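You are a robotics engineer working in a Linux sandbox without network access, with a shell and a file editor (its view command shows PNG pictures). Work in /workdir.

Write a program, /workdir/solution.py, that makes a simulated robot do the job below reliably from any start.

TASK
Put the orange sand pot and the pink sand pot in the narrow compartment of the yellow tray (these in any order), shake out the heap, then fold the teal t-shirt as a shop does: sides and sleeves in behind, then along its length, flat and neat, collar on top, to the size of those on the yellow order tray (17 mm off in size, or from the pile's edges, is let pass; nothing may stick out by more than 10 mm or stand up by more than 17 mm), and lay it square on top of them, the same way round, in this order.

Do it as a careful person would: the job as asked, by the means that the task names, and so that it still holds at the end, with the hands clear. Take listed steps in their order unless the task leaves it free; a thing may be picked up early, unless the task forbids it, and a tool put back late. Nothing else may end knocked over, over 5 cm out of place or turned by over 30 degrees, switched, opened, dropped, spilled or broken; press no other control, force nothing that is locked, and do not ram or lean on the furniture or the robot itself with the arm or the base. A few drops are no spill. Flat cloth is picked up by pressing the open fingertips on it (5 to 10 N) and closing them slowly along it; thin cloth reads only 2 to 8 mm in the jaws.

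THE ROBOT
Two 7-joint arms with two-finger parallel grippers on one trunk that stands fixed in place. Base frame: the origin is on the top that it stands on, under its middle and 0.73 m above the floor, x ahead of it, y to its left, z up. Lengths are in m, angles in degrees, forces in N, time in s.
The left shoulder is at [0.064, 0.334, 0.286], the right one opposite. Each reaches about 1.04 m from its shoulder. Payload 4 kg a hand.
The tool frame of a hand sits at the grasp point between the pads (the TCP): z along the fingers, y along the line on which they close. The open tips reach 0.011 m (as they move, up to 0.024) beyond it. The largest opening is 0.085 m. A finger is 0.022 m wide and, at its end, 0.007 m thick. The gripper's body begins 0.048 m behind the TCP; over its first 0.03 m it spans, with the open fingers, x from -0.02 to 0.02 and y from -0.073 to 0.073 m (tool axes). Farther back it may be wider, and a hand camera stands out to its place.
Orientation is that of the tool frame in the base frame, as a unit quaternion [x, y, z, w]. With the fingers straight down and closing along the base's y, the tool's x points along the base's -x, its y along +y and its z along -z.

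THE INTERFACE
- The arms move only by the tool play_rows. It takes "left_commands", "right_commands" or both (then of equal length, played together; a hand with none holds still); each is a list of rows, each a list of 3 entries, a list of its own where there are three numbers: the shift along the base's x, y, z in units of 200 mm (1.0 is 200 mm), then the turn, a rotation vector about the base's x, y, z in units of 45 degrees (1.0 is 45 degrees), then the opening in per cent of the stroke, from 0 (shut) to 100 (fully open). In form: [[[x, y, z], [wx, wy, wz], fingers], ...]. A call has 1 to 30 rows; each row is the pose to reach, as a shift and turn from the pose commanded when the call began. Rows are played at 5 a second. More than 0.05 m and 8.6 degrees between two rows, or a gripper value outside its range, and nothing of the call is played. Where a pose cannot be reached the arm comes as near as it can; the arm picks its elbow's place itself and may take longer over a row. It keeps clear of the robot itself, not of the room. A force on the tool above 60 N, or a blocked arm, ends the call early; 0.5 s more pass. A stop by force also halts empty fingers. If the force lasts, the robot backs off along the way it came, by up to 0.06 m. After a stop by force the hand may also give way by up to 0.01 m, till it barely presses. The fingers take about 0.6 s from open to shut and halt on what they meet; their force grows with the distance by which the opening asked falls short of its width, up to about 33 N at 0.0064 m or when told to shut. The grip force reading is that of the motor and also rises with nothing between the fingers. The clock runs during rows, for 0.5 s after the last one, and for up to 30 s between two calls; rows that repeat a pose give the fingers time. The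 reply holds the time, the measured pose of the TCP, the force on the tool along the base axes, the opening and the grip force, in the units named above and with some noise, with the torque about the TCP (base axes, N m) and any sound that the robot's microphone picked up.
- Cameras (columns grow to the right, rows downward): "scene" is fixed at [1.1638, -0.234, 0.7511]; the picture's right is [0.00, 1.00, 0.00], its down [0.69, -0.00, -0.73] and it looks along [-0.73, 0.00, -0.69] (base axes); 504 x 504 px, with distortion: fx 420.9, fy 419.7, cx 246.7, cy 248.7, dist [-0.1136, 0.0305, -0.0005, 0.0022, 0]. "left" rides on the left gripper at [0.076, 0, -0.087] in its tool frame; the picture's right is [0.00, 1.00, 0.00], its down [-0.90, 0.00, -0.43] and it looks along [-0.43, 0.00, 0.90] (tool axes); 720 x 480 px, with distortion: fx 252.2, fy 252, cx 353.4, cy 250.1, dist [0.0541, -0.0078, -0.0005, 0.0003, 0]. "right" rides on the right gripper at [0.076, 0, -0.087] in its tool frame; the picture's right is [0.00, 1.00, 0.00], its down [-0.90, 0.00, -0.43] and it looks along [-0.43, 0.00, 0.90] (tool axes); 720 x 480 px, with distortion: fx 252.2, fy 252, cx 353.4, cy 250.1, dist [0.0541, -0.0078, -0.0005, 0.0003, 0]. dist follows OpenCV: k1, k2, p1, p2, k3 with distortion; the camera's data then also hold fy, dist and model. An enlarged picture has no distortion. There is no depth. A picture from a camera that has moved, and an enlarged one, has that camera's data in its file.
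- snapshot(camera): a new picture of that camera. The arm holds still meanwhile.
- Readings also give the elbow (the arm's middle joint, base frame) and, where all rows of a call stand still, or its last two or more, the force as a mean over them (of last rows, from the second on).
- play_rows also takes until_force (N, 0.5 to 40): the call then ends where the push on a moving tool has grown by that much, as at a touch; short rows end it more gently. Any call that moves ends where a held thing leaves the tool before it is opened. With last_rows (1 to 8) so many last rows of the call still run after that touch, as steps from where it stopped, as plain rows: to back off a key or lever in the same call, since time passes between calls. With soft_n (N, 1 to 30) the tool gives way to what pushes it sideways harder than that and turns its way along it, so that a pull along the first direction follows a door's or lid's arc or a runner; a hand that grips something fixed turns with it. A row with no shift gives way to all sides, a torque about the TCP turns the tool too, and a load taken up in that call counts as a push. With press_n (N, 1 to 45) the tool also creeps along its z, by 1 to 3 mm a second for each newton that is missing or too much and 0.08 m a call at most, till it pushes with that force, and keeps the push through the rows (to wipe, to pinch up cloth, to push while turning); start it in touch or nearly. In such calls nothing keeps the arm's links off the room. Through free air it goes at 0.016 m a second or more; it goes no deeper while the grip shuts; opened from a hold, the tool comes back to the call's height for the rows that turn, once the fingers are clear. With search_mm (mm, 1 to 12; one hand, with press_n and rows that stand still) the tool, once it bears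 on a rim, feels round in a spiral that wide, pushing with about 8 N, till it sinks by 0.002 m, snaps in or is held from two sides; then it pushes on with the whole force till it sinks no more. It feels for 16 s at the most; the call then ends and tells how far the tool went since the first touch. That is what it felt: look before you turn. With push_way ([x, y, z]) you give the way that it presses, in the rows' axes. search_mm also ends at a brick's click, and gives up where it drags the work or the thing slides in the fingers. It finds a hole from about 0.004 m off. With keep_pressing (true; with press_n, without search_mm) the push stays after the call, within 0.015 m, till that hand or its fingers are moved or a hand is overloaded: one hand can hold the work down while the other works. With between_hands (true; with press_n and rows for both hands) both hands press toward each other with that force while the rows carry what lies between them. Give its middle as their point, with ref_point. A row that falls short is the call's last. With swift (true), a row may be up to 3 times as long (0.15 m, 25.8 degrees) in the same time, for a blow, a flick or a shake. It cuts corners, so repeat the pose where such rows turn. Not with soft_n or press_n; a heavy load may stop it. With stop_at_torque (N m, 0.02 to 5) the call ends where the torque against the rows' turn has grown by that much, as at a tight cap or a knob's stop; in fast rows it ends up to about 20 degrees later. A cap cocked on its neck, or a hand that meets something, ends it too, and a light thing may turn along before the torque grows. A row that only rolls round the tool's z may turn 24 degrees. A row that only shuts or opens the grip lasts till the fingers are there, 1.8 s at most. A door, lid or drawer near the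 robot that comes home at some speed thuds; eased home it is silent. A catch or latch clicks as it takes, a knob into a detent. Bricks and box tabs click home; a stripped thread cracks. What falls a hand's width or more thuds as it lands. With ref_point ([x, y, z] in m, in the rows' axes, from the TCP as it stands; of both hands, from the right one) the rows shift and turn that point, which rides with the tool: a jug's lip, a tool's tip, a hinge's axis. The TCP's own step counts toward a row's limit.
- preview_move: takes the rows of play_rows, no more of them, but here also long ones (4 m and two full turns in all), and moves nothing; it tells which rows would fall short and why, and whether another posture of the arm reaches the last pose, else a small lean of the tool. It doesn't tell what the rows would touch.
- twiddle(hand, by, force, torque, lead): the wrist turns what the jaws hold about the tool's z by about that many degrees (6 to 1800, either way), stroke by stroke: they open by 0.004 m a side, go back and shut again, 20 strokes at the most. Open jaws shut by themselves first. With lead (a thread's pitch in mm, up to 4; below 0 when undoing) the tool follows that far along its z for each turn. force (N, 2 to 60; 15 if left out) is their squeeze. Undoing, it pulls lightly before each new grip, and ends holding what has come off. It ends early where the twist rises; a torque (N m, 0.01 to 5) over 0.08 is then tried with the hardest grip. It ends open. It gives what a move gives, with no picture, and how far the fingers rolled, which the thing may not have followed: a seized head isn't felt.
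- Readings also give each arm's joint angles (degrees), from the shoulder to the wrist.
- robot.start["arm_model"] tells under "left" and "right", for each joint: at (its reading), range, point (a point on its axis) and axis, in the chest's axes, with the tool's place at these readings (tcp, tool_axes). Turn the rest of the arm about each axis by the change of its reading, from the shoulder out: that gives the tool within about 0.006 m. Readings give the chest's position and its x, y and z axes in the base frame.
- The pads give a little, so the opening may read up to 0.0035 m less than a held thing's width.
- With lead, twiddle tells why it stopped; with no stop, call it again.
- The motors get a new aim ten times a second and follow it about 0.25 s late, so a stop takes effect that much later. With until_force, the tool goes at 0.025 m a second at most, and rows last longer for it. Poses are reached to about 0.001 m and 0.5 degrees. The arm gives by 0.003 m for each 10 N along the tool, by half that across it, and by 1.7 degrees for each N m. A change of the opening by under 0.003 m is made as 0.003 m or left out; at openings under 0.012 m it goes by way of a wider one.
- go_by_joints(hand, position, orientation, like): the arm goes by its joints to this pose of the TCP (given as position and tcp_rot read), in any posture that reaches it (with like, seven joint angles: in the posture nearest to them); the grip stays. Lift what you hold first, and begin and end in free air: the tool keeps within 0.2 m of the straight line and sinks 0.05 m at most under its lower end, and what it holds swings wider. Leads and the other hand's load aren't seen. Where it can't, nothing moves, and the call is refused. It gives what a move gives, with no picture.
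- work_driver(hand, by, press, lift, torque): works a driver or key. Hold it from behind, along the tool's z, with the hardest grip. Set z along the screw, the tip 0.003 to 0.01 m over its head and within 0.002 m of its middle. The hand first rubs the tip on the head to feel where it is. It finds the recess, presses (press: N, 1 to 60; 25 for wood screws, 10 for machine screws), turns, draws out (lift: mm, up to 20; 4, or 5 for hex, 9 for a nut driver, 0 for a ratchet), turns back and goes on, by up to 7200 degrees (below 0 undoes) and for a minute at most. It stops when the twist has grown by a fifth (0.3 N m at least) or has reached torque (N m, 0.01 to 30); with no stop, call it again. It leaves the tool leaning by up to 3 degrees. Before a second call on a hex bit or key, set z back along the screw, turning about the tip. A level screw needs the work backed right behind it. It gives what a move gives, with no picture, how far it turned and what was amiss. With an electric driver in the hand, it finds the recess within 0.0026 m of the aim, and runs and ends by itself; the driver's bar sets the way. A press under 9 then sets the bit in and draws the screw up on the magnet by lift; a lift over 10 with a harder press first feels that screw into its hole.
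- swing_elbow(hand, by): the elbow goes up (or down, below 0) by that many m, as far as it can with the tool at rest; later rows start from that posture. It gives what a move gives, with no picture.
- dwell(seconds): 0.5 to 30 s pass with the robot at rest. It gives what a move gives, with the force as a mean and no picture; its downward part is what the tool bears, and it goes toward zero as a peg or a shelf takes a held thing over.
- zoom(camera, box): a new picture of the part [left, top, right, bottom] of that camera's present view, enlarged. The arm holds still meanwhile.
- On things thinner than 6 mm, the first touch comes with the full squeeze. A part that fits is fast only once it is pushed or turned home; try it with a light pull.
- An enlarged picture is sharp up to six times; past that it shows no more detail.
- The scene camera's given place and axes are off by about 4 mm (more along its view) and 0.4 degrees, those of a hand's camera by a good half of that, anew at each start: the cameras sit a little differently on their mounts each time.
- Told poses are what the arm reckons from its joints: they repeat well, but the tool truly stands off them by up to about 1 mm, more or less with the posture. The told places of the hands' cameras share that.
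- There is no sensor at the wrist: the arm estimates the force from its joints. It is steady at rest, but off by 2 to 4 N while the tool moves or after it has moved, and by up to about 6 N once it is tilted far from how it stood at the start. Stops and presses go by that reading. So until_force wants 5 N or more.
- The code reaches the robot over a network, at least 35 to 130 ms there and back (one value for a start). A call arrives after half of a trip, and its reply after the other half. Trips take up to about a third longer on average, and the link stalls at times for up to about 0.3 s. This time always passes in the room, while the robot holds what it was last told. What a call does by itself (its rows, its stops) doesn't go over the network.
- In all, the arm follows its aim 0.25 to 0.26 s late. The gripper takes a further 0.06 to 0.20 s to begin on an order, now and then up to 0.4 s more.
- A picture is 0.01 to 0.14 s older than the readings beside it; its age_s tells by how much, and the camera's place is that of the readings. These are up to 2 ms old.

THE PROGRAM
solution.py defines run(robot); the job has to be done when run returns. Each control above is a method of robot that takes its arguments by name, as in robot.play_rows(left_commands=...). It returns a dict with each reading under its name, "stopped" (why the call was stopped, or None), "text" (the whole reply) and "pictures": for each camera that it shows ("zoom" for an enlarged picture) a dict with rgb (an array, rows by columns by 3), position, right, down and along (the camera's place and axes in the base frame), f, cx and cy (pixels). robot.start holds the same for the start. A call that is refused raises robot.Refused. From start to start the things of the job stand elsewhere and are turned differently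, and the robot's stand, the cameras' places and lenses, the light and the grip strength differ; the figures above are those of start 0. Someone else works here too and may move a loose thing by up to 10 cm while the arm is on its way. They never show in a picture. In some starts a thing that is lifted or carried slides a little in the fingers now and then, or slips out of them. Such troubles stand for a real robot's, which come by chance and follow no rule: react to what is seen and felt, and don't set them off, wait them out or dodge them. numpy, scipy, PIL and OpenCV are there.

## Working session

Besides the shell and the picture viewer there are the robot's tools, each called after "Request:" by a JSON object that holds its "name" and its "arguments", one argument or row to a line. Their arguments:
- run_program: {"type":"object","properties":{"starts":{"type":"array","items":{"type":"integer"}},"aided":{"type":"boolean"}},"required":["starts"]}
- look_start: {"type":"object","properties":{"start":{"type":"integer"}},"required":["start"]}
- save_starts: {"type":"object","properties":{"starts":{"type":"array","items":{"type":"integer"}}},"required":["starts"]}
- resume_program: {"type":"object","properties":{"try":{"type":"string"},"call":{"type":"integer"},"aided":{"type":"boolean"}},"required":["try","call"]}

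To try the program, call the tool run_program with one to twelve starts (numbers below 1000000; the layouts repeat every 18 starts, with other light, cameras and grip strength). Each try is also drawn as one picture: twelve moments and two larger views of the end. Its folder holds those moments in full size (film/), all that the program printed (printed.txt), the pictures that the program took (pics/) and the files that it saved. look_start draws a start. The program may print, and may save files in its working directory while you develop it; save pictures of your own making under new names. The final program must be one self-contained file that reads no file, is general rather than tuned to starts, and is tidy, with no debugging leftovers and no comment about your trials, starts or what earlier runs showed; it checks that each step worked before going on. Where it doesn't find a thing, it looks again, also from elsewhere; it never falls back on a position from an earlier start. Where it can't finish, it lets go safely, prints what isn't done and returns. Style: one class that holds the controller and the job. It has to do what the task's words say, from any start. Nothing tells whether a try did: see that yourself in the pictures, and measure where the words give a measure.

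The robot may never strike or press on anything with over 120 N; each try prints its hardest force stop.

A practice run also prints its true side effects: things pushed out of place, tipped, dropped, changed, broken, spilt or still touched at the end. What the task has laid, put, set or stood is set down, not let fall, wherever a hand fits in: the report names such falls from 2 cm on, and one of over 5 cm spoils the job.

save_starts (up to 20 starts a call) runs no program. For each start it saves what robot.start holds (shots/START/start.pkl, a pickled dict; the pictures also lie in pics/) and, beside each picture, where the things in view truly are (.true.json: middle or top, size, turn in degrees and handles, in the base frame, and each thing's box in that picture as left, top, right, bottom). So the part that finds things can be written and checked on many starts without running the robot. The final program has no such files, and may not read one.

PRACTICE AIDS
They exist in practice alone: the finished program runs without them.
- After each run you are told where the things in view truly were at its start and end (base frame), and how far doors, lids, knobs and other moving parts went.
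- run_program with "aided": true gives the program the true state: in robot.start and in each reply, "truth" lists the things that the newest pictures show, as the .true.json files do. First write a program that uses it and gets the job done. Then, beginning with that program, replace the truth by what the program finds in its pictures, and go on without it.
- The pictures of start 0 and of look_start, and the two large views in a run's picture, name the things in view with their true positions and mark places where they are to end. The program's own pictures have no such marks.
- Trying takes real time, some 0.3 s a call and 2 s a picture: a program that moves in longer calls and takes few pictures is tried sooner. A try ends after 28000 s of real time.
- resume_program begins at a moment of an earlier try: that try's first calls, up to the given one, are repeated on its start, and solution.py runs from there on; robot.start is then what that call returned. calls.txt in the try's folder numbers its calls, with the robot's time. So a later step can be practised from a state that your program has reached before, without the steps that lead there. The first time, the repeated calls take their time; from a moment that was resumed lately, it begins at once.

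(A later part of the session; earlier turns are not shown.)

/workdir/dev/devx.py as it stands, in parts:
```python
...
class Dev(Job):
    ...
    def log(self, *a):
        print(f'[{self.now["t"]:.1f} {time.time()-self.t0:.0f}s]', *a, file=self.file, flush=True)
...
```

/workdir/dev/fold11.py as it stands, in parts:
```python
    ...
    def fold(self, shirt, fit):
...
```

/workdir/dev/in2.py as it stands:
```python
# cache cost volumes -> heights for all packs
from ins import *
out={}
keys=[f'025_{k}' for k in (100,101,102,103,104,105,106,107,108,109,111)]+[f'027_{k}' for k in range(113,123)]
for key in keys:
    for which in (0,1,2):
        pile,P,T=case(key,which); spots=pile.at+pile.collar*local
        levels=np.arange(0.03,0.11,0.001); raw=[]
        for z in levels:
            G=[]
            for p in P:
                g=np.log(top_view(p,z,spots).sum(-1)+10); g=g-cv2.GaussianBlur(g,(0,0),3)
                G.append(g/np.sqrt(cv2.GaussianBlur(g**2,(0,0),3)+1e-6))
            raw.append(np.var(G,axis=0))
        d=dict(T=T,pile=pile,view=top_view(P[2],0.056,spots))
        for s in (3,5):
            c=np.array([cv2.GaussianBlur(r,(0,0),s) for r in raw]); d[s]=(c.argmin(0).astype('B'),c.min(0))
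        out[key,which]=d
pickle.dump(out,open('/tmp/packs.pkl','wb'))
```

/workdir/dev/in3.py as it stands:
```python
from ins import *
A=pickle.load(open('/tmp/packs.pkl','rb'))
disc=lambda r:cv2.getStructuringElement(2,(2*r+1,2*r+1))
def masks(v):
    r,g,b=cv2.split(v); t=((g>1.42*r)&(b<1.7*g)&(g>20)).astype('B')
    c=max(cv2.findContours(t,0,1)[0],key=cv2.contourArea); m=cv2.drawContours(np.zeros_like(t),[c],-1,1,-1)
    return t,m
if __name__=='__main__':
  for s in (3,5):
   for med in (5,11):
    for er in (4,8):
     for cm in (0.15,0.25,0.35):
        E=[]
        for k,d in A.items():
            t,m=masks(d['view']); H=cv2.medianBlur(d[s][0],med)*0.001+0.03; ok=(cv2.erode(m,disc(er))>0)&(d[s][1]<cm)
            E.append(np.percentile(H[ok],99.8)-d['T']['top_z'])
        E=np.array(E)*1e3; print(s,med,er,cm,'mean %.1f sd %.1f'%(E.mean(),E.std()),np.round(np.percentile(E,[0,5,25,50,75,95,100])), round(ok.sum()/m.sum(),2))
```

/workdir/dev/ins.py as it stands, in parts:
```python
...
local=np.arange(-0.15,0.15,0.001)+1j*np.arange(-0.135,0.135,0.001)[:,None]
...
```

View /tmp/m.png

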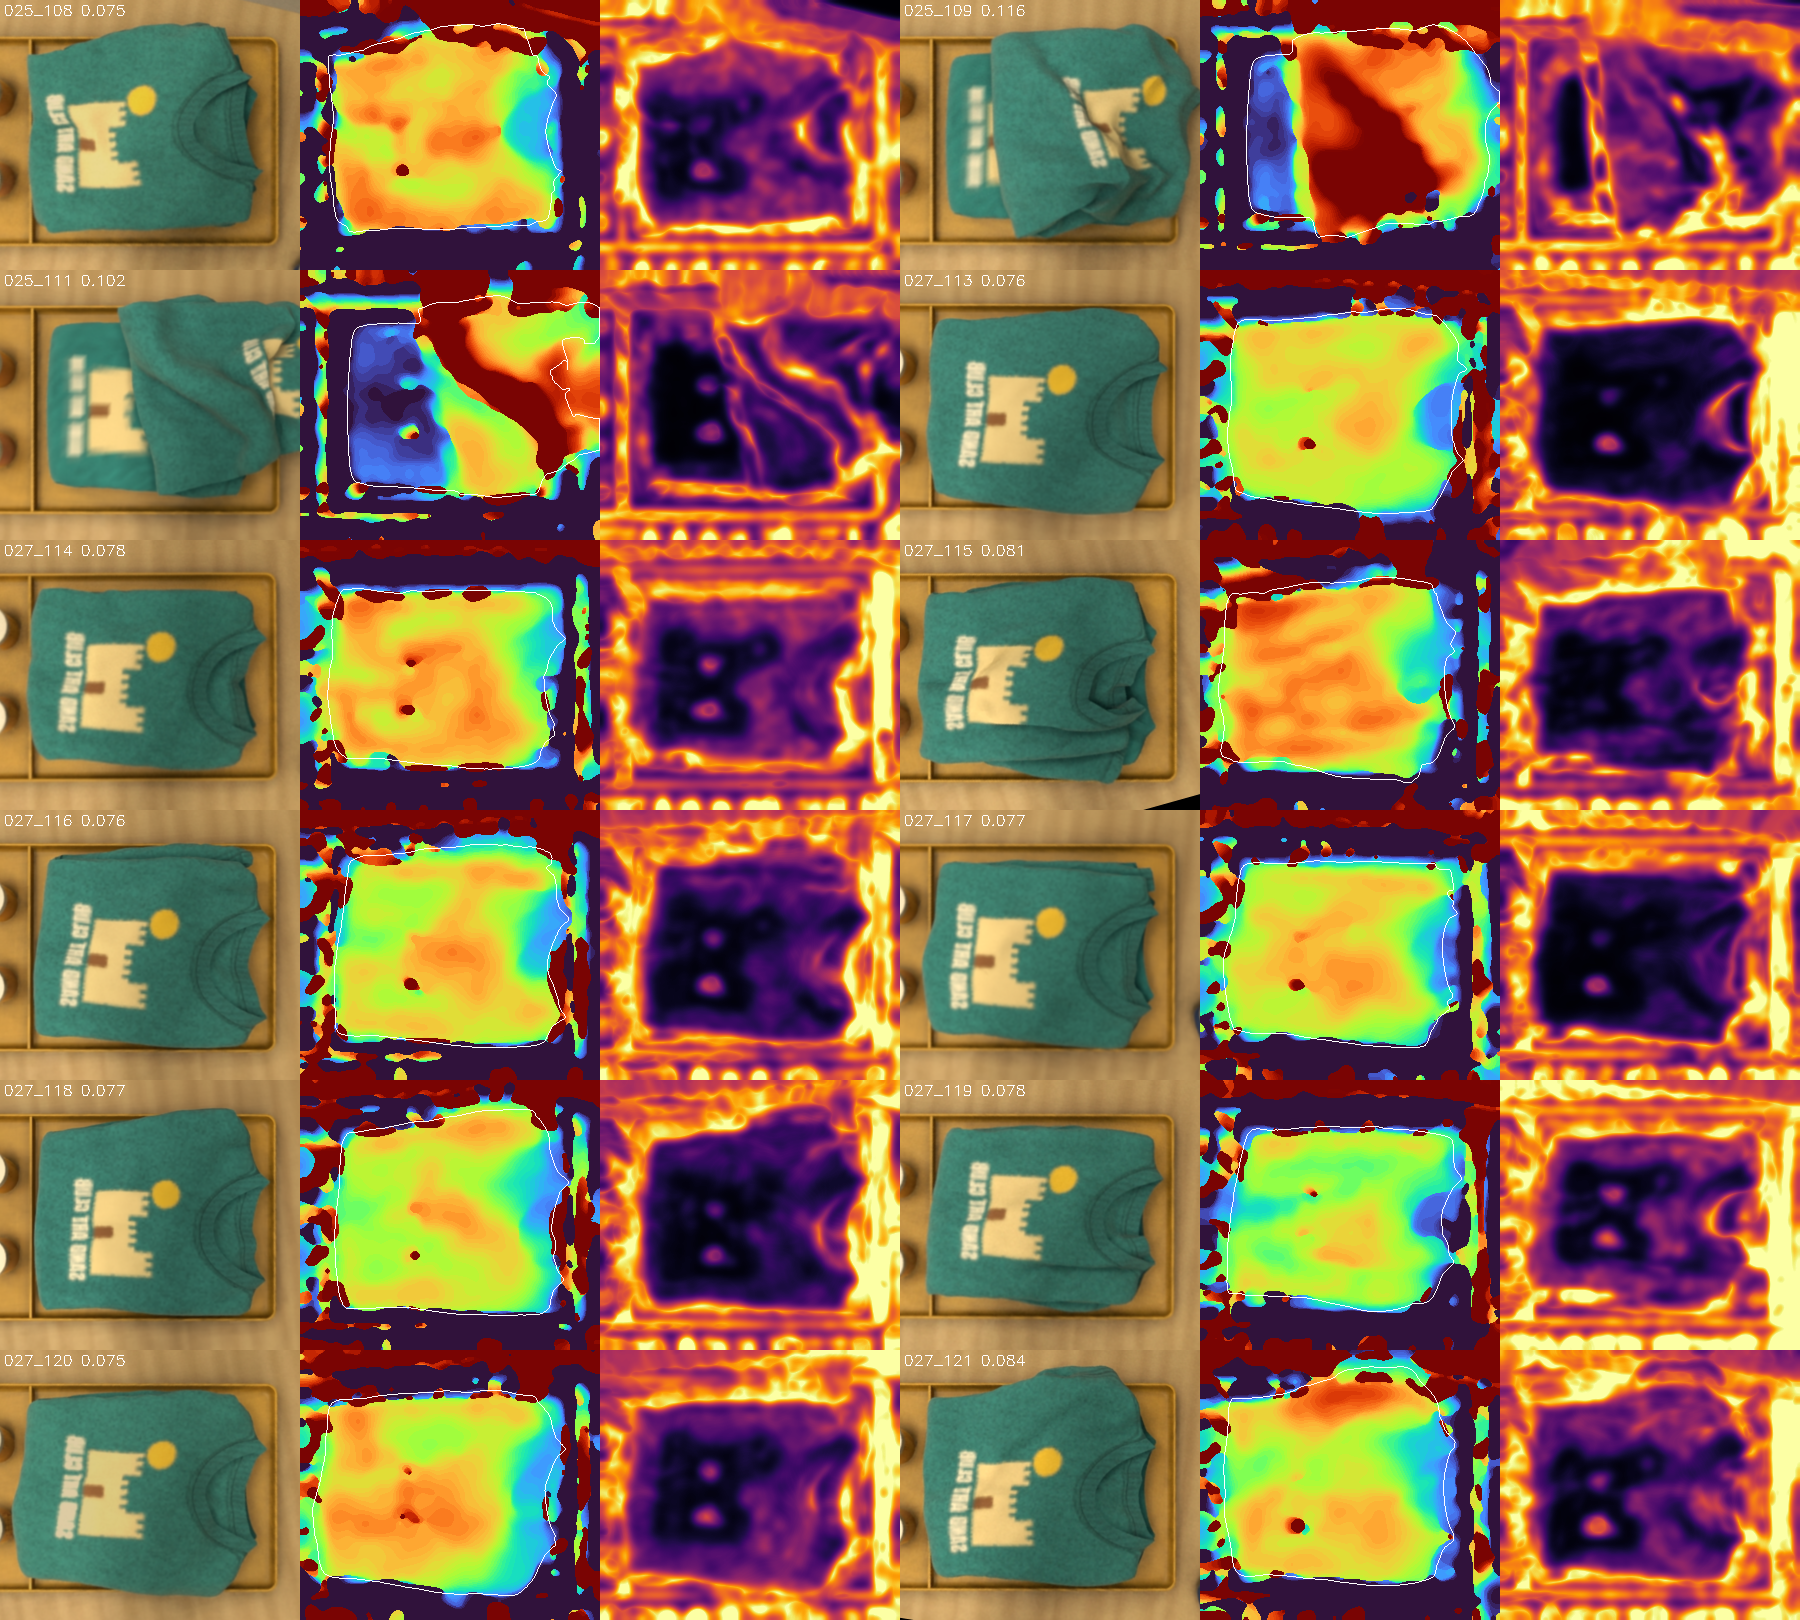

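```bash
cd /workdir/dev; cat > in5.py <<'EOF'
from in3 import *
for s in (3,5):
  for er in (0,3,6):
    for r in (7,9,11):
        E=[]
        for k,d in A.items():
            t,m=masks(d['view']); H=cv2.morphologyEx(d[s][0]*cv2.erode(m,disc(er)),cv2.MORPH_OPEN,disc(r))*0.001+0.03
            if d['T']['top_z']<0.1: E.append(H.max()-d['T']['top_z'])
        E=np.array(E)*1e3; print(s,er,r,'mean %.1f sd %.1f'%(E.mean(),E.std()),np.round(np.percentile(E,[0,5,25,50,75,95,100])))
for k,d in A.items():
    if k[1]!=2 and not (k[1]==1 and k[0]<'026'): continue
    t,m=masks(d['view']); H=cv2.morphologyEx(d[5][0]*cv2.erode(m,disc(3)),cv2.MORPH_OPEN,disc(9))*0.001+0.03
    core=(np.abs(local.real+0.02)<0.07)&(np.abs(local.imag)<0.06)
    far=-np.where(m,local.imag,1).min(0)[55:220]; near=np.where(m,local.imag,-1).max(0)[55:220]; fold=-np.where(m,local.real,1).min(1)[70:200]
    W=far+near
    def fl(e):
        x=np.arange(len(e)); return (e-np.polyval(np.polyfit(x,e,1),x)).max()
    n=lambda *a:' '.join(f'{x*1e3:4.0f}' for x in a)
    print(k,'top',n(d['T']['top_z'],H.max(),np.median(H[core]),H[core].min()),'| W',n(np.median(W),W.max()),'| far',n(np.median(far),far.max()),'| near',n(np.median(near),near.max()),'| fold',n(np.median(fold),fold.max()),'| tips',n(local.real[m>0].max()))
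EOF
python3 in5.py
```

```text
3 0 7 mean 2.9 sd 5.2 [-5. -4. -1.  2.  6. 13. 18.]
3 0 9 mean -0.8 sd 4.2 [-7. -6. -4. -1.  0. 10. 13.]
3 0 11 mean -2.6 sd 3.1 [-9. -8. -5. -2. -1.  3.  5.]
3 3 7 mean 2.6 sd 5.2 [-5. -4. -1.  1.  5. 13. 18.]
3 3 9 mean -0.8 sd 4.2 [-7. -6. -4. -1.  0. 10. 13.]
3 3 11 mean -2.6 sd 3.1 [-9. -8. -5. -2. -1.  3.  5.]
3 6 7 mean 2.2 sd 5.3 [-5. -5. -1.  1.  4. 12. 18.]
3 6 9 mean -0.9 sd 4.3 [-7. -6. -4. -1.  0. 10. 13.]
3 6 11 mean -2.7 sd 3.0 [-9. -8. -5. -2. -1.  2.  5.]
5 0 7 mean 7.6 sd 9.8 [-6. -4. -0.  5. 17. 25. 31.]
5 0 9 mean 0.4 sd 5.3 [-7. -6. -3. -1.  2. 12. 19.]
5 0 11 mean -2.5 sd 2.8 [-9. -7. -4. -2. -1.  2.  3.]
5 3 7 mean 5.2 sd 9.1 [-6. -5. -1.  1. 10. 23. 28.]
5 3 9 mean -0.2 sd 5.3 [-7. -7. -4. -1.  0. 12. 19.]
5 3 11 mean -2.5 sd 2.7 [-9. -7. -4. -2. -1.  2.  3.]
5 6 7 mean 3.7 sd 8.8 [-6. -5. -2.  0.  6. 23. 28.]
5 6 9 mean -0.3 sd 5.3 [-7. -7. -4. -1.  0. 12. 19.]
5 6 11 mean -2.5 sd 2.7 [-9. -7. -4. -2. -1.  2.  3.]
('025_100', 1) top   85   82   70   60 | W  189  203 | far  101  115 | near   88   90 | fold  116  118 | tips  114
('025_100', 2) top   79   75   69   59 | W  183  197 | far   92  108 | near   91   92 | fold  119  121 | tips  112
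('025_101', 1) top   82   80   70   61 | W  203  214 | far  101  112 | near  100  104 | fold  132  134 | tips  108
('025_101', 2) top  103  104   44   30 | W  168  209 | far   83  112 | near   85   97 | fold  102  103 | tips  149
('025_102', 1) top   76   76   69   55 | W  199  211 | far  102  108 | near   97  103 | fold  125  128 | tips  110
('025_102', 2) top   75   74   68   52 | W  199  209 | far  101  106 | near   98  103 | fold  125  127 | tips  110
('025_103', 1) top   83   80   69   49 | W  198  206 | far  106  113 | near   93   96 | fold  128  133 | tips  107
('025_103', 2) top  107  100   69   33 | W  182  196 | far   94  102 | near   86   94 | fold  101  102 | tips  140
('025_104', 1) top   84   77   67   34 | W  202  221 | far   95  105 | near  107  117 | fold  125  127 | tips  119
('025_104', 2) top  113  107   40   30 | W  167  202 | far   82  102 | near   85  101 | fold  101  102 | tips  149
('025_105', 1) top   80   79   70   61 | W  187  197 | far   99  108 | near   87   89 | fold  118  121 | tips  115
('025_105', 2) top   78   78   70   61 | W  188  196 | far   93  101 | near   94   96 | fold  121  124 | tips  112
('025_106', 1) top   77   88   72   64 | W  207  226 | far  103  113 | near  104  113 | fold  125  128 | tips  111
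('025_106', 2) top  106  106   80   59 | W  201  222 | far   88  110 | near  114  115 | fold  102  103 | tips  128
('025_107', 1) top   86   79   68   46 | W  185  195 | far   91  100 | near   93   99 | fold  115  120 | tips  128
('025_107', 2) top   83   77   67   30 | W  186  197 | far   86   95 | near   99  104 | fold  116  121 | tips  127
('025_108', 1) top   78   93   74   67 | W  197  205 | far  107  114 | near   91   94 | fold  118  121 | tips  113
('025_108', 2) top   75   82   72   67 | W  199  204 | far  107  112 | near   93   97 | fold  120  122 | tips  111
('025_109', 1) top   83   97   71   60 | W  202  217 | far  102  112 | near  100  105 | fold  125  132 | tips  112
('025_109', 2) top  116  108   84   40 | W  195  206 | far  104  107 | near   88  102 | fold  103  104 | tips  149
('025_111', 1) top   77   81   69   62 | W  190  206 | far  100  113 | near   90   95 | fold  114  116 | tips  122
('025_111', 2) top  102  103   46   36 | W  188  202 | far  102  110 | near   85   92 | fold  102  103 | tips  149
('027_113', 2) top   76   74   70   64 | W  194  205 | far   91   97 | near  103  108 | fold  120  123 | tips  116
('027_114', 2) top   78   77   73   66 | W  175  179 | far   85   87 | near   90   94 | fold  119  123 | tips  115
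('027_115', 2) top   81   81   75   60 | W  194  204 | far   93   98 | near  101  107 | fold  127  132 | tips  105
('027_116', 2) top   76   76   70   61 | W  195  203 | far   97  101 | near   98  102 | fold  113  116 | tips  118
('027_117', 2) top   77   76   72   61 | W  180  185 | far   83   85 | near   96  102 | fold  122  127 | tips  107
('027_118', 2) top   77   75   67   60 | W  192  206 | far   96  106 | near   96  100 | fold  114  116 | tips  118
('027_119', 2) top   78   72   65   56 | W  176  185 | far   88   89 | near   88   96 | fold  120  123 | tips  111
('027_120', 2) top   75   78   73   64 | W  200  205 | far   93   95 | near  107  110 | fold  131  138 | tips  115
('027_121', 2) top   84   81   69   45 | W  205  219 | far  109  119 | near   96  100 | fold  125  127 | tips  105
('027_122', 2) top   79   72   64   56 | W  196  213 | far   95  111 | near  101  102 | fold  119  122 | tips  115
```

```bash
cd /workdir/dev; python3 - <<'EOF'
s=open('in2.py').read()
s=s.replace("""        for s in (3,5):
            c=np.array([cv2.GaussianBlur(r,(0,0),s) for r in raw]); d[s]=(c.argmin(0).astype('B'),c.min(0))""","""        c=np.array([cv2.GaussianBlur(r,(0,0),4) for r in raw])
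        for lam in (3,6,10): d[lam]=(c+lam*np.abs(levels-0.066)[:,None,None].astype('f')).argmin(0).astype('B')""")
open('in2.py','w').write(s)
EOF
python3 in2.py; cat > in6.py <<'EOF'
from in3 import *
for s in (3,6,10):
  for er in (0,4):
    for r in (3,5,7):
        E=[]
        for k,d in A.items():
            t,m=masks(d['view']); H=cv2.morphologyEx(d[s]*cv2.erode(m,disc(er)),cv2.MORPH_OPEN,disc(r))*0.001+0.03
            if d['T']['top_z']<0.11: E.append(H.max()-d['T']['top_z'])
        E=np.array(E)*1e3; print(s,er,r,'mean %.1f sd %.1f'%(E.mean(),E.std()),np.round(np.percentile(E,[0,5,25,50,75,95,100])))
EOF
python3 in6.py
```

```text
3 0 3 mean 15.4 sd 9.1 [-5.  1.  9. 16. 22. 29. 31.]
3 0 5 mean 2.9 sd 6.2 [-6. -5. -1.  1.  6. 17. 23.]
3 0 7 mean -0.8 sd 3.8 [-7. -6. -3. -1.  1.  4. 14.]
3 4 3 mean 11.0 sd 9.8 [-5. -2.  2. 10. 18. 28. 31.]
3 4 5 mean 1.6 sd 5.6 [-6. -5. -1.  1.  3. 12. 23.]
3 4 7 mean -1.0 sd 3.6 [-7. -6. -3. -1.  0.  3. 14.]
6 0 3 mean 3.6 sd 6.1 [-6. -5. -1.  2.  8. 15. 22.]
6 0 5 mean -0.8 sd 3.0 [-6. -6. -2. -1.  1.  3.  7.]
6 0 7 mean -1.7 sd 2.6 [-7. -7. -3. -1.  0.  2.  3.]
6 4 3 mean 1.9 sd 5.0 [-6. -5. -1.  1.  3. 12. 20.]
6 4 5 mean -1.0 sd 2.7 [-6. -6. -2. -1.  1.  3.  4.]
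6 4 7 mean -1.7 sd 2.6 [-7. -7. -3. -1.  0.  2.  3.]
10 0 3 mean -0.5 sd 2.7 [-6. -5. -2. -0.  2.  3.  6.]
10 0 5 mean -1.4 sd 2.7 [-7. -6. -3. -1.  1.  2.  4.]
10 0 7 mean -2.3 sd 2.7 [-8. -7. -4. -2.  0.  2.  3.]
10 4 3 mean -0.8 sd 2.7 [-6. -5. -2. -1.  1.  3.  6.]
10 4 5 mean -1.4 sd 2.7 [-7. -6. -3. -1.  1.  2.  4.]
10 4 7 mean -2.3 sd 2.7 [-8. -7. -4. -2.  0.  2.  3.]
```

```bash
cd /workdir/dev; cat > in7.py <<'EOF'
from in3 import *
R=[]
for k,d in A.items():
    if k[1]!=(2 if k[0]>'026' else 1): continue
    v=d['view']; t,m=masks(v); g=np.log(v.sum(-1)+10)
    plain=cv2.erode(m,disc(10))&cv2.erode(t,disc(6))&(np.abs(local-0.1)>0.075)
    val=cv2.morphologyEx(cv2.GaussianBlur(g,(0,0),sigmaX=4,sigmaY=1),cv2.MORPH_BLACKHAT,np.ones((11,1),'B'))*plain
    L=[]
    for th in (0.07,0.1,0.14):
        n,lab,st,_=cv2.connectedComponentsWithStats((val>th).astype('B')); L.append(st[1:,2].max() if n>1 else 0)
    a=np.clip(v*np.array([1,.8,.5])*200/np.percentile(v[...,0],90),0,255).astype('B')[:,:,::-1].copy()
    b=cv2.applyColorMap(np.clip(val/0.25*255,0,255).astype('B'),cv2.COLORMAP_INFERNO)
    cv2.putText(a,f"{k[0]} {[int(x) for x in L]}",(3,15),0,.5,(255,255,255),1); R.append((L[1],np.hstack([a,b])))
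ims=[r[1] for r in sorted(R,key=lambda r:-r[0])][:15]
cv2.imwrite('/tmp/m.png',np.vstack([np.hstack(ims[i:i+3]) for i in range(0,len(ims),3)]))
EOF
python3 in7.py
```

```text
(no output)
```

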